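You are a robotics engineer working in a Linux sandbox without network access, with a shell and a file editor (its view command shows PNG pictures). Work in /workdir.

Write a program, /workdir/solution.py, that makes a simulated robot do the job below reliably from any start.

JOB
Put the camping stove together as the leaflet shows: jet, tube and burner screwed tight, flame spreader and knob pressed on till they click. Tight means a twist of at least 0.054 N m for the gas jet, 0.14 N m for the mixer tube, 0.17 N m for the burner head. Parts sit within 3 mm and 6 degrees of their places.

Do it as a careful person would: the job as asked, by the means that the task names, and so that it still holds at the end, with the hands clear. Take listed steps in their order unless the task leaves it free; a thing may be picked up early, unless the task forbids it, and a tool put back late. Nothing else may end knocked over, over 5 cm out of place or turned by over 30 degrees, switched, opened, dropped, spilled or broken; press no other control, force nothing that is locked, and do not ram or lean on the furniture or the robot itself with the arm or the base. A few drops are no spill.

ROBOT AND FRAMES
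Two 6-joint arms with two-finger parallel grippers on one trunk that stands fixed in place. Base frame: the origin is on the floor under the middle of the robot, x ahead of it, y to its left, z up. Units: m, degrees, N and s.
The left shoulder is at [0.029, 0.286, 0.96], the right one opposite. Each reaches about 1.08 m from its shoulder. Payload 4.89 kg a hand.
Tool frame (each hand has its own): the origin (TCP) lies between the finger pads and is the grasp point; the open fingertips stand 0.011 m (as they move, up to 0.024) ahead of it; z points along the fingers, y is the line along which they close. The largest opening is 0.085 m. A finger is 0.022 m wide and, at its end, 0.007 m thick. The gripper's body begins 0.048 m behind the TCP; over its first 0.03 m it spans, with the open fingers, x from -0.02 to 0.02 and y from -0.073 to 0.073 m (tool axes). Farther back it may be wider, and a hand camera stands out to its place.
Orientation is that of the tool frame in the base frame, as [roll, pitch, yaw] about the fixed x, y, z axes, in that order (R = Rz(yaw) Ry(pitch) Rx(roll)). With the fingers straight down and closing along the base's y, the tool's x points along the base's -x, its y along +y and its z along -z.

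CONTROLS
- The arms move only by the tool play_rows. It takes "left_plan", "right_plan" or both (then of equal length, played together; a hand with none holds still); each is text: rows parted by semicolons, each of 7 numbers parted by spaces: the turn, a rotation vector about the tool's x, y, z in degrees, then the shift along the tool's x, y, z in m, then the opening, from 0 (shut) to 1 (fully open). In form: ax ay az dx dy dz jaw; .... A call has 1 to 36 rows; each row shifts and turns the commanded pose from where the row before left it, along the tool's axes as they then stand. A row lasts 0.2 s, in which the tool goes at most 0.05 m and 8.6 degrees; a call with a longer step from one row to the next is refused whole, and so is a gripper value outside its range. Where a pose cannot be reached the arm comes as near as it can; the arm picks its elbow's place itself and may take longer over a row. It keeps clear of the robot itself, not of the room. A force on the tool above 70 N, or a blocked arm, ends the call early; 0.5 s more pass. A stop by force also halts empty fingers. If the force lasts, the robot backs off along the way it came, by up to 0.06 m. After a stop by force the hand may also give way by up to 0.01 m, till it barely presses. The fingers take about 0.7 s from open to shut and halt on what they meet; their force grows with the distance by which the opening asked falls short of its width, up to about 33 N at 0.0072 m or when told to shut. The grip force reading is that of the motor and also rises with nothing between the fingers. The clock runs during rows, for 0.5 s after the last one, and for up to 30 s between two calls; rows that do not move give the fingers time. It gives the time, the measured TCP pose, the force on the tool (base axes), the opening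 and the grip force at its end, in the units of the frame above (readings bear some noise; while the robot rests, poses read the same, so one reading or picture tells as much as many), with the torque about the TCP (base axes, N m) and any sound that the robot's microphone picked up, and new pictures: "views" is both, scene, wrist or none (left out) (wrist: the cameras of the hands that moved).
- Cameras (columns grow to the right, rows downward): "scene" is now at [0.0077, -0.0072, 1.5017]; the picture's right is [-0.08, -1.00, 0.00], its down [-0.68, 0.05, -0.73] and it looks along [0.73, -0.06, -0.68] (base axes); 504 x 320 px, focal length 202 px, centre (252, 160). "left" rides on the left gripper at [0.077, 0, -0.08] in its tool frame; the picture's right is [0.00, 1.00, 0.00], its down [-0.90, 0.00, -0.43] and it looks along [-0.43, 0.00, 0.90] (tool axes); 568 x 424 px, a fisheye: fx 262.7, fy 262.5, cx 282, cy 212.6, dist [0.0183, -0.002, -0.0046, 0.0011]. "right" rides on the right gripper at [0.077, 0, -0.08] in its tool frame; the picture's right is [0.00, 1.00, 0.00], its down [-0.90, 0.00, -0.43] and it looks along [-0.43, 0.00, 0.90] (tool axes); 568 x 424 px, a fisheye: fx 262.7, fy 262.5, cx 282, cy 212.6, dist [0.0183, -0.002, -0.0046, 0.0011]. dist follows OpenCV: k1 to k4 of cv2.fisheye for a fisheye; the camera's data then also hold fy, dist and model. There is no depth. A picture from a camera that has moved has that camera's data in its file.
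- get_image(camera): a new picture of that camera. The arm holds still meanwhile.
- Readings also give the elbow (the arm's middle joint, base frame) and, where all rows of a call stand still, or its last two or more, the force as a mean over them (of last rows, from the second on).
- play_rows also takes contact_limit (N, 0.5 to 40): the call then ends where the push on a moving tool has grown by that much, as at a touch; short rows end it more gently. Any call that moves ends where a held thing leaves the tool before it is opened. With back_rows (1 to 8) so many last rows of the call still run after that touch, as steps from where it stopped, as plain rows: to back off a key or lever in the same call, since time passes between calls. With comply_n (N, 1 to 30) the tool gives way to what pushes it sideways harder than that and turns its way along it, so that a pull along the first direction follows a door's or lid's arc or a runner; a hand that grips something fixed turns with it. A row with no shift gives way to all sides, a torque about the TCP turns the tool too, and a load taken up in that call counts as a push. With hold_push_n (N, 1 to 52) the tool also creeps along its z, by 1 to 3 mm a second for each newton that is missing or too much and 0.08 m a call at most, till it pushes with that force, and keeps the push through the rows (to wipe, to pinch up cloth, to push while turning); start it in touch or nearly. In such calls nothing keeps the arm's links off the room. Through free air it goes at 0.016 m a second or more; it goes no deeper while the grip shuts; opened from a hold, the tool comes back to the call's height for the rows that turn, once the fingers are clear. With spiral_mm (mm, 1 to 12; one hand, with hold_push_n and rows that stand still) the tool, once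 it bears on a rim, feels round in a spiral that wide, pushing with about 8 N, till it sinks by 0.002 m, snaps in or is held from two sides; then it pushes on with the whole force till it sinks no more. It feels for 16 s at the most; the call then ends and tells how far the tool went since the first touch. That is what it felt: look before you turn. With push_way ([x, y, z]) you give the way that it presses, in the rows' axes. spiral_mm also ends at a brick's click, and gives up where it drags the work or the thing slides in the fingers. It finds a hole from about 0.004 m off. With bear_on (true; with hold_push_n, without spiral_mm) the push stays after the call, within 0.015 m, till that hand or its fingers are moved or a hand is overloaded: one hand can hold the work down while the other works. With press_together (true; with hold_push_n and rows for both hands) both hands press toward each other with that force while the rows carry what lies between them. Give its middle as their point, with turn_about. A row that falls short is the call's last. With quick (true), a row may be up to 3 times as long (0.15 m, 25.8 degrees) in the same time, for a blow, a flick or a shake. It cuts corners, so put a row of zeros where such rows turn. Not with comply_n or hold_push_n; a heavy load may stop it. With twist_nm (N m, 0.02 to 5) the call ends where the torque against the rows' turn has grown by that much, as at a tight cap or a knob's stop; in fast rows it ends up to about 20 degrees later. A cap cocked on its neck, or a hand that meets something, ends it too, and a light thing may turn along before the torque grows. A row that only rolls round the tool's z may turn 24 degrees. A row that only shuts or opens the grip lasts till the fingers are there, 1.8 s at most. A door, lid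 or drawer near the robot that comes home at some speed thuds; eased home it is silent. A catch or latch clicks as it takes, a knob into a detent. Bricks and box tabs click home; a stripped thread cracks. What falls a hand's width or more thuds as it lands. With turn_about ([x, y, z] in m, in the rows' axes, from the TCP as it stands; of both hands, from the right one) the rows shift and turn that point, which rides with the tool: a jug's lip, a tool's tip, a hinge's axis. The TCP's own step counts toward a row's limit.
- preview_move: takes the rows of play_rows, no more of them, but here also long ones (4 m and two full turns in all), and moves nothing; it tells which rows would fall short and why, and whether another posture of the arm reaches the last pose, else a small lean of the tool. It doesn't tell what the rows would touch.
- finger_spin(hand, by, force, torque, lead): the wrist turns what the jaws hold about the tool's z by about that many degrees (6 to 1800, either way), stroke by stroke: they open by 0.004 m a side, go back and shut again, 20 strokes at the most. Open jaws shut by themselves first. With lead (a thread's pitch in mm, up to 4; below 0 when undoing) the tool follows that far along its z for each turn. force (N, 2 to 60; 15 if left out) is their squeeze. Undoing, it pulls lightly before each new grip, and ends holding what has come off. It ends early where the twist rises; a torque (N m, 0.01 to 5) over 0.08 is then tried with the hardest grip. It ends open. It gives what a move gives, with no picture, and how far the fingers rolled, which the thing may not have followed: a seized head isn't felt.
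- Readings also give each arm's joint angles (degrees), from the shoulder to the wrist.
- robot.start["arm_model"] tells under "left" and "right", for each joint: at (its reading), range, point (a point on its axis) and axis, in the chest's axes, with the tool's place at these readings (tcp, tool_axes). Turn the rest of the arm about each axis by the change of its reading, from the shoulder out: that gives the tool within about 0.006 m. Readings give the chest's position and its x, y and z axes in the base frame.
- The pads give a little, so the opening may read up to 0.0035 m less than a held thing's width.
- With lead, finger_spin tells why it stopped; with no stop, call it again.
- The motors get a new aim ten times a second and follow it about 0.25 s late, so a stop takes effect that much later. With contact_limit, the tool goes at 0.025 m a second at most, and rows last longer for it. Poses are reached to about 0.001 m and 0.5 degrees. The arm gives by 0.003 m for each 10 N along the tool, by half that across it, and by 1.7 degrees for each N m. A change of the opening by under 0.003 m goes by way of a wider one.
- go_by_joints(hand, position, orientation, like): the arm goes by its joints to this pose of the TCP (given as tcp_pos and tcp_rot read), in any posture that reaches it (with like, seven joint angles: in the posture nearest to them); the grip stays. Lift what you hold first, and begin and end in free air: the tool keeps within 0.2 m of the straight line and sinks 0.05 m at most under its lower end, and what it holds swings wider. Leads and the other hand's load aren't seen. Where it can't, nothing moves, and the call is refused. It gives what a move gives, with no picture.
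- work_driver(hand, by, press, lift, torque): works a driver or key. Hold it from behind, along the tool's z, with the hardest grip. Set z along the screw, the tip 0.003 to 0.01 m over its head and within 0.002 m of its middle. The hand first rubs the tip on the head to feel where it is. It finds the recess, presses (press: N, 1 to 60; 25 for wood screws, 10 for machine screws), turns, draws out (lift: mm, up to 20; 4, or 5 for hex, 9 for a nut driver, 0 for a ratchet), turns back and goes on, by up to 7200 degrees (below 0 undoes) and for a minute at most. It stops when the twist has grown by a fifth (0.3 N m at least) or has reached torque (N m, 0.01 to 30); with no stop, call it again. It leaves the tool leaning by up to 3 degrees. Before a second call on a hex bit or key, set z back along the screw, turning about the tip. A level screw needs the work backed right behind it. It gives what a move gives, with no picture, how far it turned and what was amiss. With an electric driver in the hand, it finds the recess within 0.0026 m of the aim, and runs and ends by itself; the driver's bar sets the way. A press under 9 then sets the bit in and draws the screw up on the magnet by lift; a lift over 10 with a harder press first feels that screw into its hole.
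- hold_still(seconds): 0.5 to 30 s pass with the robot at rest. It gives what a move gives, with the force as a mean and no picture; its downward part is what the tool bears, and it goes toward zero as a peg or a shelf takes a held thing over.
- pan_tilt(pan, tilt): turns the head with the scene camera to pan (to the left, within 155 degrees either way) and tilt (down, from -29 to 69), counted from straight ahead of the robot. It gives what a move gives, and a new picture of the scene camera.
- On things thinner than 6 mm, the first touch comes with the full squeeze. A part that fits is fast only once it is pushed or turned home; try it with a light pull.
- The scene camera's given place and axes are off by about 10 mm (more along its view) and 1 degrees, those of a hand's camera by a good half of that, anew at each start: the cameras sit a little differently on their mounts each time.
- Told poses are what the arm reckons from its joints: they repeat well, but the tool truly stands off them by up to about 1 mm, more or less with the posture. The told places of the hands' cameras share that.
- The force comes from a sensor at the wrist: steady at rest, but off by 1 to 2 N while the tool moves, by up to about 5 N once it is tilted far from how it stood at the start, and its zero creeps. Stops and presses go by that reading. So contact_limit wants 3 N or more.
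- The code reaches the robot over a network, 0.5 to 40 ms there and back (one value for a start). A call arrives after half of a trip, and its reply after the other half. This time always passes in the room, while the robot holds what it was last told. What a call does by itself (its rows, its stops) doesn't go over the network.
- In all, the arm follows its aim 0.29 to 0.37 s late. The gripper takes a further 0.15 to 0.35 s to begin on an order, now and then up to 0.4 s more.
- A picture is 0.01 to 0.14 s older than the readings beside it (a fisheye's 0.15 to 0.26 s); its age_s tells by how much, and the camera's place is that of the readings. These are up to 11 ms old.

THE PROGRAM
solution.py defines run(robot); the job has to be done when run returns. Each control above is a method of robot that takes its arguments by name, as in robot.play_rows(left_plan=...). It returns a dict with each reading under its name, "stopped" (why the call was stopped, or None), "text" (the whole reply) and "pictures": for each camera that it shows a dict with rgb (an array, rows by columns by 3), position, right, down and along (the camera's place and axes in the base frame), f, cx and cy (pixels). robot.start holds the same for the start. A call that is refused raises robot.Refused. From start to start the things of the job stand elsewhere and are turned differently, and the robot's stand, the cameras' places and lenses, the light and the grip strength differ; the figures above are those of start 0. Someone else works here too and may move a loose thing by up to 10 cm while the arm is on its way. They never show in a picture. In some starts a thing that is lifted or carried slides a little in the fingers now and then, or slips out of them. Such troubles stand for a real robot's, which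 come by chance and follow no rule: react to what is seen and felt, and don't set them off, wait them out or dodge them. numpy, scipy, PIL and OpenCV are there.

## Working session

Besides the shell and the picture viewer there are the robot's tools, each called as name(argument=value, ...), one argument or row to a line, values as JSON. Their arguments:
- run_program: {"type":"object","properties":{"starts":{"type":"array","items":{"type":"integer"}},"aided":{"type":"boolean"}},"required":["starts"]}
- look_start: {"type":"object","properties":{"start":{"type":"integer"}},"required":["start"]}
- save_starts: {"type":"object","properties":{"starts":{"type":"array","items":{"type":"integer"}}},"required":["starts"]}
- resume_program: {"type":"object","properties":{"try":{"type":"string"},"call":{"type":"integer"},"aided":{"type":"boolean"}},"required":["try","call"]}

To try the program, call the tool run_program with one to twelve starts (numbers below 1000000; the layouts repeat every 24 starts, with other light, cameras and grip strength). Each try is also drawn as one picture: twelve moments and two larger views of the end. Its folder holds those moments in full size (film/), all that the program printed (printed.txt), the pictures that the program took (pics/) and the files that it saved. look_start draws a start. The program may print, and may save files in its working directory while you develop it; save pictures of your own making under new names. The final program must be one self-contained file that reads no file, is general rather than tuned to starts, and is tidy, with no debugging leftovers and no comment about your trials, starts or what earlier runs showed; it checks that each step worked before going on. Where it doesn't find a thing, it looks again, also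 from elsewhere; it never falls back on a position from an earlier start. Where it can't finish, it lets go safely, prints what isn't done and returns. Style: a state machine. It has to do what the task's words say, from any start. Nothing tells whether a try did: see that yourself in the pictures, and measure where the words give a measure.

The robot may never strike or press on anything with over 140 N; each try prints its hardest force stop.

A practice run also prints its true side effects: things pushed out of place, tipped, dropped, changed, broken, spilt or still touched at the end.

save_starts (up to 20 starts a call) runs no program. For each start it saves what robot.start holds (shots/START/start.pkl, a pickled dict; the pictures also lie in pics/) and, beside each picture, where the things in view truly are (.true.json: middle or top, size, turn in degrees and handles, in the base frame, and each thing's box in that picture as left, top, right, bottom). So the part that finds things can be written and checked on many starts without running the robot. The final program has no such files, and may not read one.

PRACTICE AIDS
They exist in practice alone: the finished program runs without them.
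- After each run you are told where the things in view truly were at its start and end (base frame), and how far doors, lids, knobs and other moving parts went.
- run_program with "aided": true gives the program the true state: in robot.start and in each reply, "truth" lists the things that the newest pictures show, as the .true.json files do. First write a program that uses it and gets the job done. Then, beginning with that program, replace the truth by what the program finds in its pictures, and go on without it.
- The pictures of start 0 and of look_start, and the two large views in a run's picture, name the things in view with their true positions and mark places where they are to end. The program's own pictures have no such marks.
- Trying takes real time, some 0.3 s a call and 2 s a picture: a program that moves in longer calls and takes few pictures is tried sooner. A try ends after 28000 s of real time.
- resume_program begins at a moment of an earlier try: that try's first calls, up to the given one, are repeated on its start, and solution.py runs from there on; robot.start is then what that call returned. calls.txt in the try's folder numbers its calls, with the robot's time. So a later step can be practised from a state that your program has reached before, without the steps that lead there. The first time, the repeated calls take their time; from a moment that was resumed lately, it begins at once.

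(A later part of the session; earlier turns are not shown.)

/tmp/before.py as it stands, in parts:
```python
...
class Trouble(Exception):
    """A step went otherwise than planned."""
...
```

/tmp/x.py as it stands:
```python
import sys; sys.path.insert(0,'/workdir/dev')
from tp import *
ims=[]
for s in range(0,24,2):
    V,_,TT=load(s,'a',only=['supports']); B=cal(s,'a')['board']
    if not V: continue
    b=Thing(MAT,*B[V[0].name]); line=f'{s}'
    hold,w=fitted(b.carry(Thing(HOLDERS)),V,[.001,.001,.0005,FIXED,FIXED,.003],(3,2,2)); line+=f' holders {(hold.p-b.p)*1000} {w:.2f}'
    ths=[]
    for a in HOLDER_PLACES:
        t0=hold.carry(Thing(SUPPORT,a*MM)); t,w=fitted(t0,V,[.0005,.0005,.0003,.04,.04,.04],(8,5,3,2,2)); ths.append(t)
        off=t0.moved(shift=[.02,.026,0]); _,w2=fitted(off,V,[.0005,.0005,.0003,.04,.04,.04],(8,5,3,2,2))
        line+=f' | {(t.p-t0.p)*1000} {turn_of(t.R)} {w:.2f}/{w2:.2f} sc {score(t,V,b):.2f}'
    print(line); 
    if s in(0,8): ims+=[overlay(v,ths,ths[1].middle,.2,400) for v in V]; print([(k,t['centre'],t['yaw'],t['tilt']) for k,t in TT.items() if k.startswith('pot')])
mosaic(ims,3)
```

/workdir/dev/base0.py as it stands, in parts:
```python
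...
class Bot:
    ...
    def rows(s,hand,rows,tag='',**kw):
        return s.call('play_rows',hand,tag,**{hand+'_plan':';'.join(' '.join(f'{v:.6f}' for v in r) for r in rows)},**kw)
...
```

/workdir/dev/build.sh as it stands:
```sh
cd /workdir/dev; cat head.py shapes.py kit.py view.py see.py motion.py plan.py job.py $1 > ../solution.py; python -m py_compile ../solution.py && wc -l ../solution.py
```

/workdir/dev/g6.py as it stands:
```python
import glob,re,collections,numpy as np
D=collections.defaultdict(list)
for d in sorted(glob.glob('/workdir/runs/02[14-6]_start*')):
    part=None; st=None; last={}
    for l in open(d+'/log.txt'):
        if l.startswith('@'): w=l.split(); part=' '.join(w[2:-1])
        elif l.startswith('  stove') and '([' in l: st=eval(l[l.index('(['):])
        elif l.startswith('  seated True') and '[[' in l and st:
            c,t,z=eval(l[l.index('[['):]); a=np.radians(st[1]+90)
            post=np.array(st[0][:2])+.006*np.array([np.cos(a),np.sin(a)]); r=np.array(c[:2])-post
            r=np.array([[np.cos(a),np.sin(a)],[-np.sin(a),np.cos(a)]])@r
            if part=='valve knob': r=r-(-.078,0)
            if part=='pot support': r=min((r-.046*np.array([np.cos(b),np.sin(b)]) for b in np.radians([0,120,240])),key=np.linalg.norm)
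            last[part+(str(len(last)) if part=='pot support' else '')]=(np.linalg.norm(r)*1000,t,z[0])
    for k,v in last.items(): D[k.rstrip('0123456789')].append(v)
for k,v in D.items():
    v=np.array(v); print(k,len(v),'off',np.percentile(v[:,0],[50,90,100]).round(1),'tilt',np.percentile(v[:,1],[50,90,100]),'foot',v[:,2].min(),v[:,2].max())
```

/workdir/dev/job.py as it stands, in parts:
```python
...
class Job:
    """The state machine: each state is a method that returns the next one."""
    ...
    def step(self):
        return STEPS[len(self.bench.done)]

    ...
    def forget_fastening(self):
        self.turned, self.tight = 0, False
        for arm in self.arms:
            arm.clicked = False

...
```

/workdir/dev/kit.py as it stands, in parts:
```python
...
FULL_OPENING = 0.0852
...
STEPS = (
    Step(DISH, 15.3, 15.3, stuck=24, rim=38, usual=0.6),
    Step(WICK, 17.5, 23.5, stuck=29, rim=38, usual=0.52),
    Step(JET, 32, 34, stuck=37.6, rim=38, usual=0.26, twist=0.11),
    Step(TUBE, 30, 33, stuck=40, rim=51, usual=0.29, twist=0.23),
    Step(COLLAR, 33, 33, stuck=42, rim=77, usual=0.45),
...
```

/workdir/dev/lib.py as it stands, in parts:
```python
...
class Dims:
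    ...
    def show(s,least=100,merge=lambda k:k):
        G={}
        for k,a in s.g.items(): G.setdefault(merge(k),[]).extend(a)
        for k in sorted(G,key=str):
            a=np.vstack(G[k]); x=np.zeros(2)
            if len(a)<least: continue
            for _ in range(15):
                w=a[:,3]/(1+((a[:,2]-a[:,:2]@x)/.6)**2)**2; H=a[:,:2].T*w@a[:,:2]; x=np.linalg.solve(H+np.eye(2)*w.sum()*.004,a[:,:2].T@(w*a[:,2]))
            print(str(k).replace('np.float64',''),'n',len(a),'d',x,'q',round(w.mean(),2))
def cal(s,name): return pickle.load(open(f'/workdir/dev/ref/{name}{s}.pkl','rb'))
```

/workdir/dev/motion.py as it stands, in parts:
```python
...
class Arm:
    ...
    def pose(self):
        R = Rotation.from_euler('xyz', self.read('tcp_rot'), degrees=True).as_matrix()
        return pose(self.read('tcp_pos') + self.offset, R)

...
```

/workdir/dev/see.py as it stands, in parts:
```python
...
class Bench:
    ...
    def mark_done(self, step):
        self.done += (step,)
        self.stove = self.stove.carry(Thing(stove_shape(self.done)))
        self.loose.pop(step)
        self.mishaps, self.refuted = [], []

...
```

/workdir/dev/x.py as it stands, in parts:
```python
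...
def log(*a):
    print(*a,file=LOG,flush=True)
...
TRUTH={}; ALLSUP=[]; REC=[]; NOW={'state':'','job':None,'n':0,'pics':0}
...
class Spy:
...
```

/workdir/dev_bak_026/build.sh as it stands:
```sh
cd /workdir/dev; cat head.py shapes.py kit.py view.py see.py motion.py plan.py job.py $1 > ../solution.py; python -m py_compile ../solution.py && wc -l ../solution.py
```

```bash
cd /workdir; cat >> dev/g6.py <<'E'
print(sorted(D['pot support'])[-6:])
E
python dev/g6.py | tail -1 | sed 's/np.float64//g'; grep -H 'seated True.*0.751, 0.859' runs/02[14-6]_start*/log.txt; grep -h -B6 -A1 'seated True.*0.751, 0.859' runs/02[14-6]_start*/log.txt | cut -c1-170; cat dev/shapes.py | sed -n 1,110p
```

```text
[((104.06851560705127), 3, 0.751), ((188.98275917472375), 3, 0.751), ((188.98275917472375), 3, 0.751), ((192.57518509940405), 3, 0.751), ((194.24657429236578), 3, 0.751), ((194.24657429236578), 3, 0.751)]
runs/021_start26/log.txt:  seated True [[0.932, -0.312, 0.805], 3, [0.751, 0.859]]
runs/021_start26/log.txt:  seated True [[0.932, -0.312, 0.805], 3, [0.751, 0.859]]
runs/021_start28/log.txt:  seated True [[0.933, -0.217, 0.805], 3, [0.751, 0.859]]
runs/021_start28/log.txt:  seated True [[0.933, -0.217, 0.805], 3, [0.751, 0.859]]
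runs/021_start46/log.txt:  seated True [[0.882, -0.266, 0.805], 3, [0.751, 0.859]]
runs/024_start34/log.txt:  seated True [[0.832, -0.212, 0.805], 3, [0.751, 0.859]]
@check #634 pot support right
  #635 R 1349.8 n17  p=0.9206,-0.1114,0.8994 r=170.6,-7.1,71.4 F=-1.2,1.2,2.1 Tz=-0.03 w=0.0847  
  #636 R 1351.2 n4  p=0.9206,-0.1114,0.8993 r=170.6,-7.1,71.5 F=-1.0,1.3,1.7 Tz=-0.04 w=0.0847  
  #638 R 1353.6 n9  p=0.9207,-0.1108,0.8994 r=178.5,12.0,-169.4 F=-1.3,1.6,1.7 Tz=-0.07 w=0.0847  
  #640 R 1356.1 n9  p=0.9208,-0.1108,0.8991 r=-169.1,-4.5,-49.7 F=-1.3,1.6,1.5 Tz=-0.04 w=0.0847  
  stove [ 879.49 -101.86  751.43] yaw -2.7 share 0.25 ([0.873, -0.101, 0.77], -93.0)
  seated True [[0.932, -0.312, 0.805], 3, [0.751, 0.859]]
@choose #641 pot support right
--
@check #667 pot support right
  #668 R 1405.1 n9  p=0.8526,-0.0511,0.9012 r=-179.9,-0.1,76.3 F=-0.8,1.5,1.4 Tz=0.01 w=0.0851  
  #669 R 1406.5 n4  p=0.8526,-0.0511,0.9012 r=-179.9,-0.1,76.3 F=-0.7,1.4,1.9 Tz=0.03 w=0.0851  
  #671 R 1409.0 n9  p=0.8528,-0.0512,0.9014 r=179.7,-0.2,-163.8 F=-0.8,1.6,1.5 Tz=0.02 w=0.0851  
  #673 R 1411.4 n9  p=0.8527,-0.0515,0.901 r=180.0,0.3,-43.8 F=-1.0,1.8,1.5 Tz=0.02 w=0.0851  
  stove [ 879.61 -101.98  751.37] yaw -3.0 share 0.23 ([0.873, -0.101, 0.77], -93.0)
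  seated True [[0.932, -0.312, 0.805], 3, [0.751, 0.859]]
@choose #674 pot support right
--
@check #743 pot support right
  #744 R 1443.2 n17  p=0.9105,-0.0143,0.9123 r=165.7,-11.2,78.5 F=0.0,0.3,-0.6 Tz=0.02 w=0.0851  
  #745 R 1444.6 n4  p=0.9105,-0.0143,0.9123 r=165.7,-11.1,78.5 F=-0.3,0.6,-0.8 Tz=-0.01 w=0.0851  
  #747 R 1447.0 n9  p=0.9104,-0.0147,0.9118 r=177.1,17.7,-163.6 F=0.1,-0.1,-0.5 Tz=0.03 w=0.0851  
  #749 R 1449.5 n9  p=0.9103,-0.0146,0.9122 r=-163.3,-6.3,-44.0 F=-0.2,0.3,-0.8 Tz=0.0 w=0.0851  
  stove [880.22   1.01 751.29] yaw -1.4 share 0.34 ([0.874, 0.001, 0.77], -91.0)
  seated True [[0.933, -0.217, 0.805], 3, [0.751, 0.859]]
@choose #750 pot support right
--
@check #779 pot support left
  #780 L 1510.6 n15  p=0.8524,0.0526,0.8863 r=179.9,-0.1,43.9 F=0.5,0.3,0.2 Tz=-0.02 w=0.0851  
  #781 L 1512.0 n4  p=0.8524,0.0525,0.8863 r=179.9,-0.1,44.0 F=1.1,0.4,0.4 Tz=-0.02 w=0.0851  
  #783 L 1514.5 n9  p=0.8524,0.0526,0.8861 r=179.8,0.1,163.7 F=0.7,0.0,0.2 Tz=0.0 w=0.0851  
  #785 L 1516.9 n9  p=0.8525,0.0528,0.886 r=-179.9,0.1,-76.5 F=0.3,0.3,0.3 Tz=0.0 w=0.0851  
  stove [880.58   0.43 751.48] yaw -1.5 share 0.31 ([0.874, 0.001, 0.77], -91.0)
  seated True [[0.933, -0.217, 0.805], 3, [0.751, 0.859]]
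@choose #786 pot support left
--
@check #918 pot support right
  #919 R 1969.8 n17  p=0.879,-0.0561,0.9011 r=175.4,-3.8,75.4 F=0.2,1.0,2.3 Tz=0.0 w=0.0847  
  #920 R 1971.2 n4  p=0.879,-0.0561,0.9012 r=175.4,-3.8,75.4 F=0.3,0.8,2.6 Tz=0.01 w=0.0847  
  #922 R 1973.7 n9  p=0.8789,-0.056,0.9012 r=179.0,5.7,-164.9 F=-0.5,1.4,2.5 Tz=-0.02 w=0.0847  
  #924 R 1976.3 n9  p=0.8791,-0.0561,0.9013 r=-174.6,-2.1,-45.1 F=0.2,1.5,2.1 Tz=-0.04 w=0.0847  
  stove [829.49 -49.99 751.5 ] yaw -1.9 share 0.33 ([0.824, -0.05, 0.77], -92.0)
  seated True [[0.882, -0.266, 0.805], 3, [0.751, 0.859]]
@choose #925 pot support right
--
  #585 R 1232.0 n11  p=0.8386,-0.1015,0.886 r=-179.9,-0.1,-46.9 F=0.1,-0.7,0.2 Tz=-0.01 w=0.0848  
  #586 R 1233.5 n4  p=0.8386,-0.1016,0.886 r=180.0,-0.1,-46.9 F=0.2,-0.6,0.4 Tz=-0.01 w=0.0848  
  #588 R 1236.1 n9  p=0.8386,-0.1016,0.8862 r=-179.8,0.0,-167.0 F=-0.1,-0.8,0.4 Tz=-0.01 w=0.0848  
  #590 R 1238.6 n9  p=0.8384,-0.1014,0.8863 r=-179.7,0.0,73.1 F=0.1,-0.8,0.4 Tz=-0.01 w=0.0848  
  supports [837 -99 815]t3y178 [ 820 -212  804]t3y-1 [ 820 -315  804]t3y-0 [(0.825, -0.1, 0.816, 3), (0.832, -0.316, 0.805, 3), (0.832, -0.212, 0.805, 3)]
  stove [ 780.63 -100.22  751.03] yaw -1.4 share 0.31 ([0.775, -0.1, 0.77], -91.0)
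  seated True [[0.832, -0.212, 0.805], 3, [0.751, 0.859]]
  cpu 18


# ---------------------------------------------------------------- shapes

RASTER = 0.1


def along(a, b, gap):
    """Evenly spread points between a and b."""
    count = max(int(round(np.linalg.norm(np.subtract(b, a)) / gap)), 1)
    return a + np.outer((np.arange(count) + 0.5) / count, np.subtract(b, a))


def box(x0, x1, y0, y1):
    return [(x0, y0), (x1, y0), (x1, y1), (x0, y1)]


def lifted(flat, z):
    return np.column_stack([flat, np.broadcast_to(z, len(flat))])


class Solid:
    """A body made from a flat outline, set at a place in its shape. Lengths are in mm."""

    def __init__(self, outlines, at, turn):
        self.outlines = [np.array(outline, float) for outline in outlines]
        self.at, self.turn = np.array(at, float), np.eye(3) if turn is None else turn
        self.sides = [(a, b) for o in self.outlines for a, b in zip(o, np.roll(o, -1, axis=0))]
        self.corner = self.outlines[0].min(axis=0) - 1
        size = ((self.outlines[0].max(axis=0) + 1 - self.corner) / RASTER).astype(int)
        drawing = np.zeros(size[::-1], np.uint8)
        cv2.fillPoly(drawing, [np.int32((o - self.corner) / RASTER) for o in self.outlines], 1)
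        self.core = cv2.erode(drawing, np.ones((5, 5))).T > 0

    def placed(self, where):
        solid = copy(self)
        solid.at, solid.turn = where.world(self.at * MM) / MM, where.R @ self.turn
        return solid

    def within(self, u, v):
        i = np.clip((u - self.corner[0]) / RASTER, 0, self.core.shape[0] - 1).astype(int)
        j = np.clip((v - self.corner[1]) / RASTER, 0, self.core.shape[1] - 1).astype(int)
        return self.core[i, j]


class Spun(Solid):
    """A turned body, given by its section (radius, height)."""

    def __init__(self, section, at=(0, 0, 0), turn=None):
        super().__init__([section], at, turn)

    def holds(self, p):
        return self.within(np.maximum(np.hypot(p[..., 0], p[..., 1]), 0.4), p[..., 2])

    @staticmethod
    def circle(r, z, gap):
        count = max(int(2 * np.pi * r / gap), 8)
        ring = np.exp(2j * np.pi * (np.arange(count) + 0.5) / count)
        x, y = ring.real, ring.imag
        return lifted(r * np.column_stack([x, y]), z), lifted(np.column_stack([-y, x]), 0)

    def edges(self, eye, gap):
        for (before, _), ((r, z), after) in zip(self.sides[-1:] + self.sides, self.sides):
            (dr, dz), length = unit(after - (r, z)), np.linalg.norm(after - (r, z))
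            if r > 0 and unit((r, z) - before) @ (dr, dz) < 0.93:
                yield self.circle(r, z, gap)
            cosine = (r * dz + (eye[2] - z) * dr) / (dz * np.hypot(eye[0], eye[1]) + 1e-9)
            if abs(cosine) < 1 and max(r, after[0]) > 0 and length > gap / 2:
                for angle in bearing(eye) + np.degrees(np.arccos(cosine)) * np.array([1, -1]):
                    line = along((r, z), after, gap) @ [heading(angle), UP]
                    yield line, np.tile(dr * heading(angle) + dz * UP, (len(line), 1))

    def skin(self, gap):
        return np.vstack([self.circle(r, z, gap)[0] for a, b in self.sides for r, z in [a, *along(a, b, gap)]])


class Slab(Solid):
    """A flat outline, perhaps with a hole, drawn out between two heights."""

    def __init__(self, outline, low, high, hole=None, at=(0, 0, 0), turn=None):
        super().__init__([outline] + ([hole] if hole else []), at, turn)
        self.low, self.high = low, high

    def holds(self, p):
        return self.within(p[..., 0], p[..., 1]) & (p[..., 2] > self.low + 0.2) & (p[..., 2] < self.high - 0.2)

    def edges(self, eye, gap):
        for a, b in self.sides:
            corners = np.array([(*b, self.low), (*a, self.low), (*a, self.high), (*b, self.high)])
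            for start, end in zip(corners, corners[1:]):
                line = along(start, end, gap)
                yield line, np.tile(unit(end - start), (len(line), 1))

    def skin(self, gap):
        rim = np.vstack([[a, *along(a, b, gap)] for a, b in self.sides])
        stride = int(gap / RASTER)
        face = np.argwhere(self.core[::stride, ::stride]) * stride * RASTER + self.corner
        walls = [lifted(rim, z) for z in np.linspace(self.low, self.high, int((self.high - self.low) / gap) + 2)]
        return np.vstack(walls + [lifted(face, self.low), lifted(face, self.high)])


def rod(radius, low, high, **place):
    return Spun([(0, low), (radius, low), (radius, high), (0, high)], **place)


def ring(inner, outer, low, high, **place):
    return Spun([(inner, low), (outer, low), (outer, high), (inner, high)], **place)


class Shape:
```

```bash
cd /workdir; for f in runs/02[014-8]_start*/log.txt; do awk -v f=$f '/^@/{st=$0} /left the tool/ && /^  #/{print substr(f,6,12), st, "|", $4, $5,$6,$7,$8, $13,$14,$15}' $f; done | cut -c1-170; grep -l 'not in the hand' runs/02[014-8]_start*/log.txt; grep -h 'not in the hand' runs/02[014-8]_start*/log.txt | sort | uniq -c
```

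```text
020_start11/ @insert #358 wind guard right | n29 p=0.8794,-0.0093,0.8286 r=-175.4,6.2,-121.3 F=0.4,-0.1,-0.5 Tz=-0.03 9 (right hand):
021_start28/ @insert #80 wick ring left | n23 p=0.8799,0.0006,0.8368 r=-176.1,2.4,-144.3 F=-0.1,0.1,0.3 Tz=0.0 13 (left hand):
024_start34/ @insert #512 pot support right | n23 p=0.8385,-0.102,0.9128 r=-179.9,0.1,-2.4 F=0.4,-0.7,0.4 Tz=0.0 21 (right hand):
025_start38/ @insert #207 mixer tube left | n30 p=0.8074,0.0329,0.8477 r=179.7,0.2,-100.7 F=-0.6,0.4,0.0 Tz=0.0 20 (left hand):
025_start42/ @pick #466 burner head right | n5 p=0.7106,-0.1902,0.8063 r=-178.7,-48.9,43.4 F=-0.3,-0.2,3.1 Tz=0.12 5 (right hand):
025_start45/ @pick #111 gas jet right | n5 p=0.6284,0.0537,0.7824 r=178.4,0.1,164.9 F=0.5,-0.7,-0.3 Tz=0.01 4 (right hand):
026_start50/ @set_down #1203 pot support right | n33 p=0.9165,-0.3389,0.8471 r=-179.7,-50.2,89.7 F=2.6,6.9,-1.7 Tz=0.37 33 (right hand):
026_start52/ @set_down #668 pot support right | n26 p=0.9197,-0.1666,0.8922 r=179.1,1.9,-114.4 F=-1.2,1.1,0.0 Tz=-0.01 11 (right hand):
027_start11/ @pick #137 pot support right | n5 p=0.8703,-0.3171,0.8933 r=178.8,-4.0,179.4 F=-0.2,0.3,0.2 Tz=-0.02 5 (right hand):
runs/021_start46/log.txt
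      1 TROUBLE pick the flame spreader is not in the hand
```

```bash
cd /workdir/dev; cat > e12.py <<'E'

def run(robot):
    """drops every part once at a random moment of its carry"""
    spy=Spy(robot); j=Job(spy)
    rng=np.random.default_rng(int(abs(robot.start['left_tcp_pos'][0]*1e5+robot.start['right_tcp_pos'][1]*1e6))+SEED)
    left={}; plain=spy.play_rows
    def play(**kw):
        if j.held and NOW['state'] in('pick','insert','set_down') and 'contact_limit' not in kw and len(j.bench.done)<LAST:
            key=j.arm.name+'_plan'; rows=kw[key].split(';'); n=left.setdefault(j.step,int(rng.integers(0,52)))
            if n is not None and len(rows)>=4:
                if n<len(rows):
                    jaw=min((j.held.shape.width+.005)/FULL_OPENING,1); n=min(n,len(rows)-3)
                    kw[key]=';'.join(r if k<n else ' '.join(r.split()[:6]+[f'{jaw:.4f}']) for k,r in enumerate(rows[:n+6])); left[j.step]=None
                    r=plain(**kw); j.arm.reply=r; j.arm.aim=j.arm.pose(); log('  DROP',j.step.part.name,j.arm.pose().p*1000-j.bench.stove.p*1000)
                    raise Trouble('fake drop')
                left[j.step]=n-len(rows)
        return plain(**kw)
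    spy.__dict__['play_rows']=play
    t0=time.time()
    try:
        j.run()
        while j.bench and len(j.bench.done)<len(STEPS):
            log('TROUBLE LOST',j.step.part.name,TRUTH.get(j.step.part.name)); j.bench.loose[j.step]=None; j.bench.mark_done(j.step); j.forget_fastening()
            j.touched,j.setbacks,j.moves,j.held=False,0,0,None
            if len(j.bench.done)<len(STEPS): j.begin=j.survey; j.run()
    except Exception: log(traceback.format_exc()); raise
    finally: log('END',NOW['n'],'calls',round(time.time()-t0),'s real',round(time.process_time()),'cpu',resource.getrusage(0).ru_maxrss//1024,'MB')
SEED=0; LAST=11
E
cat debug.py e12.py > x.py; sh build.sh x.py; du -sh /workdir/runs; df -h /workdir | tail -1
```

```text
2143 ../solution.py
5.7G	/workdir/runs
/dev/vda        252G  7.2G   75G   9% /
```

run_program(
  starts=[0,6,12,15,18,21],
  aided=true,
)

```text
start 0: the program crashed; ended at 4013 s after 1631 calls; force stops 0; side effects: st support is still touched; picture: runs/029_start0/film.png
truly, at the start (base frame, m): pot support middle [0.882, -0.211, 0.805], turned 180.0 degrees; pot support middle [0.882, -0.263, 0.805], turned 180.0 degrees; pot support middle [0.882, -0.315, 0.805], turned 180.0 degrees; priming dish middle [0.793, 0.156, 0.753], turned 67.0 degrees; wick ring middle [0.67, -0.133, 0.745], turned 20.0 degrees; air collar middle [0.69, 0.171, 0.747], turned 141.0 degrees; wind guard middle [0.9, 0.025, 0.76], turned -90.0 degrees; gas jet middle [0.963, 0.158, 0.749], turned 46.0 degrees; mixer tube middle [0.908, 0.096, 0.774], turned -161.0 degrees; burner head middle [0.704, -0.329, 0.766], turned -50.0 degrees; flame spreader middle [0.794, -0.411, 0.751], turned -36.0 degrees; valve knob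 middle [0.942, -0.36, 0.754], turned -176.0 degrees; stove base middle [0.824, -0.1, 0.77], turned -90.0 degrees
truly, at the end (base frame, m): pot support middle [0.883, -0.212, 0.805], turned 180.0 degrees; pot support middle [0.864, -0.159, 0.777], turned -15.0 degrees; pot support middle [0.746, 0.003, 0.875], turned -180.0 degrees; priming dish middle [0.831, -0.099, 0.771], turned -72.0 degrees; wick ring middle [0.831, -0.099, 0.774], turned 150.0 degrees; air collar middle [0.831, -0.099, 0.791], turned 49.0 degrees; wind guard middle [0.831, -0.099, 0.822], turned -107.0 degrees; mixer tube middle [0.831, -0.099, 0.804], turned 144.0 degrees; burner head middle [0.831, -0.099, 0.83], turned -27.0 degrees; flame spreader middle [0.833, -0.099, 0.856], turned -123.0 degrees; valve knob middle [0.775, -0.124, 0.76], turned 38.0 degrees; stove base middle [0.825, -0.099, 0.77], turned -90.0 degrees; stove kit board middle [0.826, -0.1, 0.754], turned -90.0 degrees; stove leaflet middle [1.091, -0.069, 0.873], turned -89.0 degrees
pick: fake drop
insert: fake drop
insert: fake drop
survey: the stove is not where it was
pick: fake drop
insert: fake drop
insert: fake drop
insert: fake drop
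insert: fake drop
inspect: the flame spreader is no longer where it was
inspect: no way to take the flame spreader
inspect: no way to take the flame spreader
inspect: no way to take the flame spreader
inspect: no way to take the flame spreader
press: the flame spreader does not click
Not done: flame spreader, valve knob, pot support, pot support, pot support
insert: fake drop
inspect: no way to take the valve knob
inspect: no way to take the valve knob
inspect: no way to take the valve knob
inspect: no way to take the valve knob
inspect: no way to take the valve knob
inspect: no way to take the valve knob
Not done: valve knob, pot support, pot support, pot support
insert: fake drop
Traceback (most recent call last):
  File "solution.py", line 2140, in run
    if len(j.bench.done)<len(STEPS): j.begin=j.survey; j.run()
                                                       ~~~~~^^
  File "solution.py", line 1646, in run
    state = state()
  File "solution.py", line 2076, in g
    try: return f(s)
                ~^^^
  File "solution.py", line 1749, in insert
    put = self.peck(socket, lambda: self.move.put.shifted(before, bench.stove))
  File "solution.py", line 1981, in peck
    self.show()
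    ~~~~~~~~~^^
  File "solution.py", line 1965, in show
    other.move(pose(spot + (0, -0.073 * arm.sign, 0.13), spin(90 * arm.sign) @ down), rest=3)
    ~~~~~~~~~~^^^^^^^^^^^^^^^^^^^^^^^^^^^^^^^^^^^^^^^^^^^^^^^^^^^^^^^^^^^^^^^^^^^^^^^^^^^^^^^
  File "solution.py", line 1185, in move
    return self.follow(self.line(self.aim, goal, step), **options)
           ~~~~~~~~~~~^^^^^^^^^^^^^^^^^^^^^^^^^^^^^^^^^^^^^^^^^^^^
  File "solution.py", line 1172, in follow
    self.reply = self.listen(self.robot.play_rows(**plan, **options))
                             ~~~~~~~~~~~~~~~~~~~~^^^^^^^^^^^^^^^^^^^
  File "solution.py", line 2124, in play
    key=j.arm.name+'_plan'; rows=kw[key].split(';'); n=left.setdefault(j.step,int(rng.integers(0,52)))
                                 ~~^^^^^
KeyError: 'right_plan'

start 6: the program crashed; ended at 2876 s after 1275 calls; force stops 0; side effects: st support is still touched; picture: runs/029_start6/film.png
truly, at the start (base frame, m): pot support middle [0.882, -0.111, 0.805], turned 180.0 degrees; pot support middle [0.882, -0.163, 0.805], turned 180.0 degrees; pot support middle [0.882, -0.215, 0.805], turned 180.0 degrees; priming dish middle [0.84, 0.329, 0.744], turned -170.0 degrees; wick ring middle [0.675, 0.2, 0.745], turned -70.0 degrees; air collar middle [0.688, 0.137, 0.754], turned -83.0 degrees; wind guard middle [0.805, 0.164, 0.76], turned 103.0 degrees; gas jet middle [0.854, 0.257, 0.749], turned 51.0 degrees; mixer tube middle [0.768, 0.289, 0.751], turned -32.0 degrees; burner head middle [0.704, -0.149, 0.766], turned 159.0 degrees; flame spreader middle [0.798, -0.287, 0.751], turned 142.0 degrees; valve knob middle [0.824, -0.187, 0.76], turned 89.0 degrees; stove base middle [0.824, 0.0, 0.77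], turned -90.0 degrees; stove kit board middle [0.825, 0.0, 0.754], turned -90.0 degrees
truly, at the end (base frame, m): pot support middle [0.883, -0.111, 0.805], turned 180.0 degrees; pot support middle [0.753, 0.103, 0.878], turned 175.0 degrees; pot support middle [0.908, 0.036, 0.752], turned -90.0 degrees; priming dish middle [0.829, -0.001, 0.771], turned -110.0 degrees; wick ring middle [0.83, -0.001, 0.774], turned -91.0 degrees; air collar middle [0.829, -0.001, 0.791], turned -123.0 degrees; wind guard middle [0.829, 0.0, 0.822], turned 116.0 degrees; mixer tube middle [0.829, -0.001, 0.804], turned 172.0 degrees; burner head middle [0.829, -0.001, 0.83], turned 33.0 degrees; flame spreader middle [0.829, -0.001, 0.847], turned 121.0 degrees; valve knob middle [0.751, 0.0, 0.783], turned -104.0 degrees; stove base middle [0.823, 0.0, 0.77], turned -90.0 degrees; stove kit board middle [0.826, 0.0, 0.754], turned -90.0 degrees; stove leaflet middle [1.092, 0.013, 0.873], turned -84.0 degrees
truly, parts that move: door turns from 0 (shut) to 100 (open) degrees: 0 at the start, 0 to 0 on the way, 0 at the end
inspect: the priming dish is no longer where it was
insert: fake drop
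insert: fake drop
survey: the stove is not where it was
insert: fake drop
survey: the stove is not where it was
survey: the stove is not where it was
pick: fake drop
survey: the stove is not where it was
survey: the stove is not where it was
insert: fake drop
insert: fake drop
insert: fake drop
pick: fake drop
insert: fake drop
insert: fake drop
Traceback (most recent call last):
  File "solution.py", line 2136, in run
    j.run()
    ~~~~~^^
  File "solution.py", line 1646, in run
    state = state()
  File "solution.py", line 2076, in g
    try: return f(s)
                ~^^^
  File "solution.py", line 1749, in insert
    put = self.peck(socket, lambda: self.move.put.shifted(before, bench.stove))
  File "solution.py", line 1981, in peck
    self.show()
    ~~~~~~~~~^^
  File "solution.py", line 1965, in show
    other.move(pose(spot + (0, -0.073 * arm.sign, 0.13), spin(90 * arm.sign) @ down), rest=3)
    ~~~~~~~~~~^^^^^^^^^^^^^^^^^^^^^^^^^^^^^^^^^^^^^^^^^^^^^^^^^^^^^^^^^^^^^^^^^^^^^^^^^^^^^^^
  File "solution.py", line 1185, in move
    return self.follow(self.line(self.aim, goal, step), **options)
           ~~~~~~~~~~~^^^^^^^^^^^^^^^^^^^^^^^^^^^^^^^^^^^^^^^^^^^^
  File "solution.py", line 1172, in follow
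    self.reply = self.listen(self.robot.play_rows(**plan, **options))
                             ~~~~~~~~~~~~~~~~~~~~^^^^^^^^^^^^^^^^^^^
  File "solution.py", line 2124, in play
    key=j.arm.name+'_plan'; rows=kw[key].split(';'); n=left.setdefault(j.step,int(rng.integers(0,52)))
                                 ~~^^^^^
KeyError: 'right_plan'

start 12: the program crashed; ended at 2702 s after 1189 calls; force stops 0; side effects: st support is still touched; picture: runs/029_start12/film.png
truly, at the start (base frame, m): pot support middle [0.882, -0.161, 0.805], turned 180.0 degrees; pot support middle [0.882, -0.213, 0.805], turned 180.0 degrees; pot support middle [0.882, -0.265, 0.805], turned 180.0 degrees; priming dish middle [0.695, 0.274, 0.744], turned -64.0 degrees; wick ring middle [0.675, 0.036, 0.745], turned -19.0 degrees; air collar middle [0.687, 0.11, 0.754], turned 120.0 degrees; wind guard middle [0.86, 0.082, 0.76], turned 104.0 degrees; gas jet middle [0.76, 0.195, 0.76], turned 176.0 degrees; mixer tube middle [0.861, 0.158, 0.774], turned 82.0 degrees; burner head middle [0.799, -0.338, 0.755], turned 128.0 degrees; flame spreader middle [0.653, -0.118, 0.751], turned -139.0 degrees; valve knob middle [0.947, -0.193, 0.76], turned 98.0 degrees; stove base middle [0.824, -0.05, 0.77], turned -90.0 degrees; stove kit board middle [0.825, -0.05, 0.754], turned -90.0 degrees
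truly, at the end (base frame, m): pot support middle [0.73, 0.053, 0.876], turned 0.0 degrees; pot support middle [0.882, -0.214, 0.805], turned 180.0 degrees; pot support middle [0.884, -0.025, 0.752], turned 44.0 degrees; priming dish middle [0.83, -0.05, 0.771], turned -96.0 degrees; wick ring middle [0.831, -0.051, 0.774], turned -53.0 degrees; air collar middle [0.831, -0.051, 0.791], turned 75.0 degrees; wind guard middle [0.831, -0.051, 0.822], turned 24.0 degrees; mixer tube middle [0.83, -0.05, 0.804], turned 47.0 degrees; burner head middle [0.83, -0.05, 0.83], turned 11.0 degrees; flame spreader middle [0.83, -0.05, 0.847], turned -172.0 degrees; valve knob middle [0.752, -0.05, 0.783], turned 79.0 degrees; stove base middle [0.824, -0.05, 0.77], turned -91.0 degrees; stove kit board middle [0.825, -0.05, 0.754], turned -90.0 degrees; stove leaflet middle [1.112, 0.04, 0.873], turned -99.0 degrees
truly, parts that move: door turns from 0 (shut) to 100 (open) degrees: 0 at the start, 0 to 0 on the way, 0 at the end
insert: fake drop
insert: fake drop
insert: fake drop
survey: the stove is not where it was
insert: fake drop
insert: fake drop
survey: the stove is not where it was
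insert: fake drop
pick: right arm: stopped in row 5 (right hand): the held thing left the tool; the commanded pose is now the measured one
survey: the stove is not where it was
insert: fake drop
insert: fake drop
insert: fake drop
insert: fake drop
Traceback (most recent call last):
  File "solution.py", line 2136, in run
    j.run()
    ~~~~~^^
  File "solution.py", line 1646, in run
    state = state()
  File "solution.py", line 2076, in g
    try: return f(s)
                ~^^^
  File "solution.py", line 1749, in insert
    put = self.peck(socket, lambda: self.move.put.shifted(before, bench.stove))
  File "solution.py", line 1981, in peck
    self.show()
    ~~~~~~~~~^^
  File "solution.py", line 1965, in show
    other.move(pose(spot + (0, -0.073 * arm.sign, 0.13), spin(90 * arm.sign) @ down), rest=3)
    ~~~~~~~~~~^^^^^^^^^^^^^^^^^^^^^^^^^^^^^^^^^^^^^^^^^^^^^^^^^^^^^^^^^^^^^^^^^^^^^^^^^^^^^^^
  File "solution.py", line 1185, in move
    return self.follow(self.line(self.aim, goal, step), **options)
           ~~~~~~~~~~~^^^^^^^^^^^^^^^^^^^^^^^^^^^^^^^^^^^^^^^^^^^^
  File "solution.py", line 1172, in follow
    self.reply = self.listen(self.robot.play_rows(**plan, **options))
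                             ~~~~~~~~~~~~~~~~~~~~^^^^^^^^^^^^^^^^^^^
  File "solution.py", line 2124, in play
    key=j.arm.name+'_plan'; rows=kw[key].split(';'); n=left.setdefault(j.step,int(rng.integers(0,52)))
                                 ~~^^^^^
KeyError: 'right_plan'

start 15: the program crashed; ended at 2473 s after 1083 calls; force stops 0; side effects: st support is still touched; picture: runs/029_start15/film.png
truly, at the start (base frame, m): pot support middle [0.882, -0.261, 0.805], turned 180.0 degrees; pot support middle [0.882, -0.313, 0.805], turned 180.0 degrees; pot support middle [0.882, -0.365, 0.805], turned 180.0 degrees; priming dish middle [0.676, -0.137, 0.75], turned 42.0 degrees; wick ring middle [0.752, 0.051, 0.756], turned 142.0 degrees; air collar middle [0.729, 0.149, 0.747], turned -35.0 degrees; wind guard middle [0.86, 0.132, 0.749], turned -79.0 degrees; gas jet middle [0.798, 0.079, 0.76], turned 170.0 degrees; mixer tube middle [0.771, -0.034, 0.774], turned 90.0 degrees; burner head middle [0.941, -0.157, 0.766], turned 105.0 degrees; flame spreader middle [0.671, -0.22, 0.751], turned 101.0 degrees; valve knob middle [0.727, -0.413, 0.749], turned -12.0 degrees; stove base middle [0.824, -0.15, 0.77], turned -90.0 degrees
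truly, at the end (base frame, m): pot support middle [0.747, -0.047, 0.877], turned 180.0 degrees; pot support middle [0.884, -0.338, 0.813], turned -180.0 degrees; priming dish middle [0.831, -0.15, 0.771], turned 19.0 degrees; wick ring middle [0.831, -0.15, 0.774], turned 158.0 degrees; air collar middle [0.831, -0.15, 0.791], turned -60.0 degrees; wind guard middle [0.831, -0.151, 0.822], turned 18.0 degrees; mixer tube middle [0.831, -0.15, 0.804], turned 55.0 degrees; burner head middle [0.831, -0.15, 0.83], turned 173.0 degrees; valve knob middle [0.754, -0.144, 0.783], turned 91.0 degrees; stove base middle [0.825, -0.15, 0.77], turned -95.0 degrees; stove kit board middle [0.826, -0.15, 0.754], turned -90.0 degrees; stove leaflet middle [1.089, -0.168, 0.873], turned -93.0 degrees
insert: fake drop
pick: fake drop
insert: fake drop
screw: the gas jet binds before it is home
insert: fake drop
inspect: the mixer tube is no longer where it was
insert: fake drop
insert: fake drop
insert: fake drop
insert: fake drop
pick: fake drop
Traceback (most recent call last):
  File "solution.py", line 2136, in run
    j.run()
    ~~~~~^^
  File "solution.py", line 1646, in run
    state = state()
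  File "solution.py", line 2076, in g
    try: return f(s)
                ~^^^
  File "solution.py", line 1749, in insert
    put = self.peck(socket, lambda: self.move.put.shifted(before, bench.stove))
  File "solution.py", line 1981, in peck
    self.show()
    ~~~~~~~~~^^
  File "solution.py", line 1965, in show
    other.move(pose(spot + (0, -0.073 * arm.sign, 0.13), spin(90 * arm.sign) @ down), rest=3)
    ~~~~~~~~~~^^^^^^^^^^^^^^^^^^^^^^^^^^^^^^^^^^^^^^^^^^^^^^^^^^^^^^^^^^^^^^^^^^^^^^^^^^^^^^^
  File "solution.py", line 1185, in move
    return self.follow(self.line(self.aim, goal, step), **options)
           ~~~~~~~~~~~^^^^^^^^^^^^^^^^^^^^^^^^^^^^^^^^^^^^^^^^^^^^
  File "solution.py", line 1172, in follow
    self.reply = self.listen(self.robot.play_rows(**plan, **options))
                             ~~~~~~~~~~~~~~~~~~~~^^^^^^^^^^^^^^^^^^^
  File "solution.py", line 2124, in play
    key=j.arm.name+'_plan'; rows=kw[key].split(';'); n=left.setdefault(j.step,int(rng.integers(0,52)))
                                 ~~^^^^^
KeyError: 'right_plan'

start 18: the program crashed; ended at 4203 s after 2174 calls; force stops 0; side effects: st support is still touched; picture: runs/029_start18/film.png
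truly, at the start (base frame, m): pot support middle [0.932, -0.111, 0.805], turned 180.0 degrees; pot support middle [0.932, -0.163, 0.805], turned 180.0 degrees; pot support middle [0.932, -0.215, 0.805], turned 180.0 degrees; priming dish middle [0.978, 0.207, 0.755], turned 171.0 degrees; wick ring middle [0.761, 0.147, 0.756], turned -24.0 degrees; air collar middle [0.916, 0.301, 0.747], turned 81.0 degrees; wind guard middle [0.79, 0.249, 0.76], turned 19.0 degrees; gas jet middle [0.869, 0.248, 0.76], turned 123.0 degrees; mixer tube middle [0.703, 0.163, 0.763], turned 50.0 degrees; burner head middle [0.724, -0.175, 0.757], turned -93.0 degrees; flame spreader middle [0.842, -0.213, 0.762], turned 123.0 degrees; valve knob middle [0.965, -0.285, 0.749], turned 151.0 degrees
truly, at the end (base frame, m): pot support middle [0.94, -0.112, 0.805], turned 180.0 degrees; pot support middle [0.94, -0.164, 0.805], turned 180.0 degrees; pot support middle [0.787, 0.105, 0.875], turned -169.0 degrees; priming dish middle [0.877, -0.002, 0.771], turned -2.0 degrees; wick ring middle [0.877, -0.002, 0.774], turned 178.0 degrees; air collar middle [0.878, -0.003, 0.791], turned 21.0 degrees; wind guard middle [0.878, -0.003, 0.822], turned 15.0 degrees; mixer tube middle [0.878, -0.003, 0.804], turned 89.0 degrees; burner head middle [0.878, -0.003, 0.83], turned 62.0 degrees; flame spreader middle [0.878, -0.003, 0.847], turned 174.0 degrees; valve knob middle [0.8, -0.002, 0.783], turned -176.0 degrees; stove base middle [0.872, -0.003, 0.77], turned -90.0 degrees; stove kit board middle [0.883, 0.0, 0.754], turned -90.0 degrees; stove leaflet middle [1.131, 0.022, 0.873], turned -88.0 degrees
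truly, parts that move: door turns from 0 (shut) to 100 (open) degrees: 0 at the start, 0 to 0 on the way, 0 at the end
insert: fake drop
insert: right arm: stopped in row 12 (right hand): the held thing left the tool; the commanded pose is now the measured one
insert: fake drop
insert: fake drop
insert: fake drop
screw: the mixer tube does not get tight
pick: fake drop
insert: fake drop
pick: fake drop
pick: fake drop
insert: fake drop
inspect: the pot support is no longer where it was
Traceback (most recent call last):
  File "solution.py", line 2136, in run
    j.run()
    ~~~~~^^
  File "solution.py", line 1646, in run
    state = state()
  File "solution.py", line 2076, in g
    try: return f(s)
                ~^^^
  File "solution.py", line 1749, in insert
    put = self.peck(socket, lambda: self.move.put.shifted(before, bench.stove))
  File "solution.py", line 1981, in peck
    self.show()
    ~~~~~~~~~^^
  File "solution.py", line 1965, in show
    other.move(pose(spot + (0, -0.073 * arm.sign, 0.13), spin(90 * arm.sign) @ down), rest=3)
    ~~~~~~~~~~^^^^^^^^^^^^^^^^^^^^^^^^^^^^^^^^^^^^^^^^^^^^^^^^^^^^^^^^^^^^^^^^^^^^^^^^^^^^^^^
  File "solution.py", line 1185, in move
    return self.follow(self.line(self.aim, goal, step), **options)
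           ~~~~~~~~~~~^^^^^^^^^^^^^^^^^^^^^^^^^^^^^^^^^^^^^^^^^^^^
  File "solution.py", line 1172, in follow
    self.reply = self.listen(self.robot.play_rows(**plan, **options))
                             ~~~~~~~~~~~~~~~~~~~~^^^^^^^^^^^^^^^^^^^
  File "solution.py", line 2124, in play
    key=j.arm.name+'_plan'; rows=kw[key].split(';'); n=left.setdefault(j.step,int(rng.integers(0,52)))
                                 ~~^^^^^
KeyError: 'right_plan'

start 21: the program crashed; ended at 4394 s after 1980 calls; force stops 0; side effects: st support is still touched; picture: runs/029_start21/film.png
truly, at the start (base frame, m): pot support middle [0.832, -0.161, 0.805], turned 180.0 degrees; pot support middle [0.832, -0.213, 0.805], turned 180.0 degrees; pot support middle [0.832, -0.265, 0.805], turned 180.0 degrees; priming dish middle [0.651, 0.268, 0.744], turned 127.0 degrees; wick ring middle [0.741, 0.227, 0.745], turned -132.0 degrees; air collar middle [0.861, 0.125, 0.758], turned -78.0 degrees; wind guard middle [0.616, 0.136, 0.749], turned 11.0 degrees; gas jet middle [0.635, 0.054, 0.746], turned -108.0 degrees; mixer tube middle [0.805, 0.23, 0.763], turned -77.0 degrees; burner head middle [0.686, -0.274, 0.766], turned 63.0 degrees; flame spreader middle [0.61, -0.234, 0.751], turned -2.0 degrees; valve knob middle [0.617, -0.126, 0.749], turned 18.0 degrees; stove base middle [0.774, -0.05, 0.77], turned -90.0 degrees; stove kit board middle [0.775, -0.05, 0.754], turned -90.0 degrees
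truly, at the end (base frame, m): pot support middle [0.798, -0.08, 0.77], turned -95.0 degrees; pot support middle [0.698, 0.053, 0.877], turned 180.0 degrees; pot support middle [0.816, -0.032, 0.816], turned -1.0 degrees; priming dish middle [0.77, -0.032, 0.771], turned -34.0 degrees; wick ring middle [0.77, -0.032, 0.774], turned 115.0 degrees; air collar middle [0.77, -0.032, 0.791], turned 120.0 degrees; wind guard middle [0.77, -0.032, 0.822], turned -94.0 degrees; mixer tube middle [0.769, -0.032, 0.804], turned -132.0 degrees; burner head middle [0.769, -0.032, 0.83], turned 4.0 degrees; flame spreader middle [0.769, -0.034, 0.856], turned 103.0 degrees; valve knob middle [0.691, -0.031, 0.783], turned 161.0 degrees; stove base middle [0.763, -0.032, 0.77], turned -91.0 degrees; stove kit board middle [0.778, -0.05, 0.754], turned -90.0 degrees; stove leaflet middle [1.038, 0.026, 0.873], turned -94.0 degrees
insert: fake drop
insert: fake drop
inspect: no way to take the gas jet
inspect: no way to take the gas jet
inspect: no way to take the gas jet
set_down: fake drop
insert: fake drop
screw: the mixer tube is not in the hand
insert: fake drop
insert: fake drop
insert: fake drop
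insert: fake drop
press: the flame spreader does not click
press: the flame spreader does not click
press: the flame spreader does not click
press: the flame spreader does not click
press: the flame spreader does not click
press: the flame spreader does not click
Not done: flame spreader, valve knob, pot support, pot support, pot support
insert: fake drop
insert: fake drop
insert: fake drop
Traceback (most recent call last):
  File "solution.py", line 2140, in run
    if len(j.bench.done)<len(STEPS): j.begin=j.survey; j.run()
                                                       ~~~~~^^
  File "solution.py", line 1646, in run
    state = state()
  File "solution.py", line 2076, in g
    try: return f(s)
                ~^^^
  File "solution.py", line 1749, in insert
    put = self.peck(socket, lambda: self.move.put.shifted(before, bench.stove))
  File "solution.py", line 1981, in peck
    self.show()
    ~~~~~~~~~^^
  File "solution.py", line 1965, in show
    other.move(pose(spot + (0, -0.073 * arm.sign, 0.13), spin(90 * arm.sign) @ down), rest=3)
    ~~~~~~~~~~^^^^^^^^^^^^^^^^^^^^^^^^^^^^^^^^^^^^^^^^^^^^^^^^^^^^^^^^^^^^^^^^^^^^^^^^^^^^^^^
  File "solution.py", line 1185, in move
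    return self.follow(self.line(self.aim, goal, step), **options)
           ~~~~~~~~~~~^^^^^^^^^^^^^^^^^^^^^^^^^^^^^^^^^^^^^^^^^^^^
  File "solution.py", line 1172, in follow
    self.reply = self.listen(self.robot.play_rows(**plan, **options))
                             ~~~~~~~~~~~~~~~~~~~~^^^^^^^^^^^^^^^^^^^
  File "solution.py", line 2124, in play
    key=j.arm.name+'_plan'; rows=kw[key].split(';'); n=left.setdefault(j.step,int(rng.integers(0,52)))
                                 ~~^^^^^
KeyError: 'right_plan'
```

```bash
cd /workdir/dev; sed -i "s/if j.held and NOW\['state'\] in/if j.held and j.arm.name+'_plan' in kw and NOW['state'] in/" e12.py; for s in 0 6 12; do echo "== $s"; grep -E 'DROP|TROUBLE|^@survey' ../runs/029_start$s/log.txt | grep -v 'fake drop' | awk '/^@survey/{printf "%s ", $2; next} {print substr($0,1,90)}'; done
```

```text
== 0
#2   DROP priming dish [-43.11 263.8   54.54]
#48   DROP wick ring [ 1.05 -1.61 76.56]
#138   DROP gas jet [31.03 66.03 72.74]
#210 TROUBLE survey the stove is not where it was
#243   DROP mixer tube [ 75.17 197.53  75.1 ]
#414   DROP air collar [  0.38   0.18 115.18]
#589   DROP wind guard [ -2.56  -0.42 118.98]
#655   DROP burner head [  0.3    0.41 130.27]
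#719   DROP flame spreader [ -4.42 -24.8  148.4 ]
#866 TROUBLE inspect the flame spreader is no longer where it was
#913 TROUBLE inspect no way to take the flame spreader
#960 TROUBLE inspect no way to take the flame spreader
#1007 TROUBLE inspect no way to take the flame spreader
#1063 TROUBLE inspect no way to take the flame spreader
#1110 TROUBLE press the flame spreader does not click
TROUBLE LOST flame spreader {'name': 'flame spreader', 'centre': [0.833, -0.099, 0.856], '
#1193   DROP valve knob [-54.36 -35.32 113.  ]
#1244 TROUBLE inspect no way to take the valve knob
#1291 TROUBLE inspect no way to take the valve knob
#1338 TROUBLE inspect no way to take the valve knob
#1385 TROUBLE inspect no way to take the valve knob
#1432 TROUBLE inspect no way to take the valve knob
#1479 TROUBLE inspect no way to take the valve knob
TROUBLE LOST valve knob {'name': 'valve knob', 'centre': [0.775, -0.124, 0.76], 'size': [0
#1527   DROP pot support [ 57.78  -0.66 152.14]
#1577 == 6
#2 TROUBLE inspect the priming dish is no longer where it was
#51   DROP priming dish [-0.86  0.81 77.63]
#101   DROP wick ring [-0.45 -0.19 76.75]
#193 TROUBLE survey the stove is not where it was
#225   DROP gas jet [11.1  58.25 76.09]
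#295 TROUBLE survey the stove is not where it was
#327 TROUBLE survey the stove is not where it was
#360   DROP mixer tube [-54.31 299.14  52.78]
#516 TROUBLE survey the stove is not where it was
#548 TROUBLE survey the stove is not where it was
#581   DROP air collar [-98.87  87.61  75.93]
#724   DROP wind guard [ -0.51  -0.22 120.34]
#817   DROP burner head [-72.24 -84.36  99.16]
#880   DROP flame spreader [ -31.41 -285.53   59.27]
#1053   DROP valve knob [-79.52   0.39  76.68]
#1143   DROP pot support [ 56.26  -0.56 152.56]
#1221 == 12
#2   DROP priming dish [-100.98  243.11   57.92]
#49   DROP wick ring [-103.47   57.72   57.5 ]
#141   DROP gas jet [-0.16  0.32 87.81]
#235 TROUBLE survey the stove is not where it was
#268   DROP mixer tube [ 19.5  128.51  86.2 ]
#406   DROP air collar [ -0.7   -0.3  121.76]
#545 TROUBLE survey the stove is not where it was
#578   DROP wind guard [ 28.52  35.74 120.19]
#671 TROUBLE pick right arm: stopped in row 5 (right hand): the held thing left the tool; the c
#726 TROUBLE survey the stove is not where it was
#759   DROP burner head [  0.62   0.24 134.88]
#848   DROP flame spreader [-126.4   -48.76   83.38]
#962   DROP valve knob [-78.02   1.58  81.2 ]
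#1054   DROP pot support [ 57.16  -0.73 152.19]
#1134 
```

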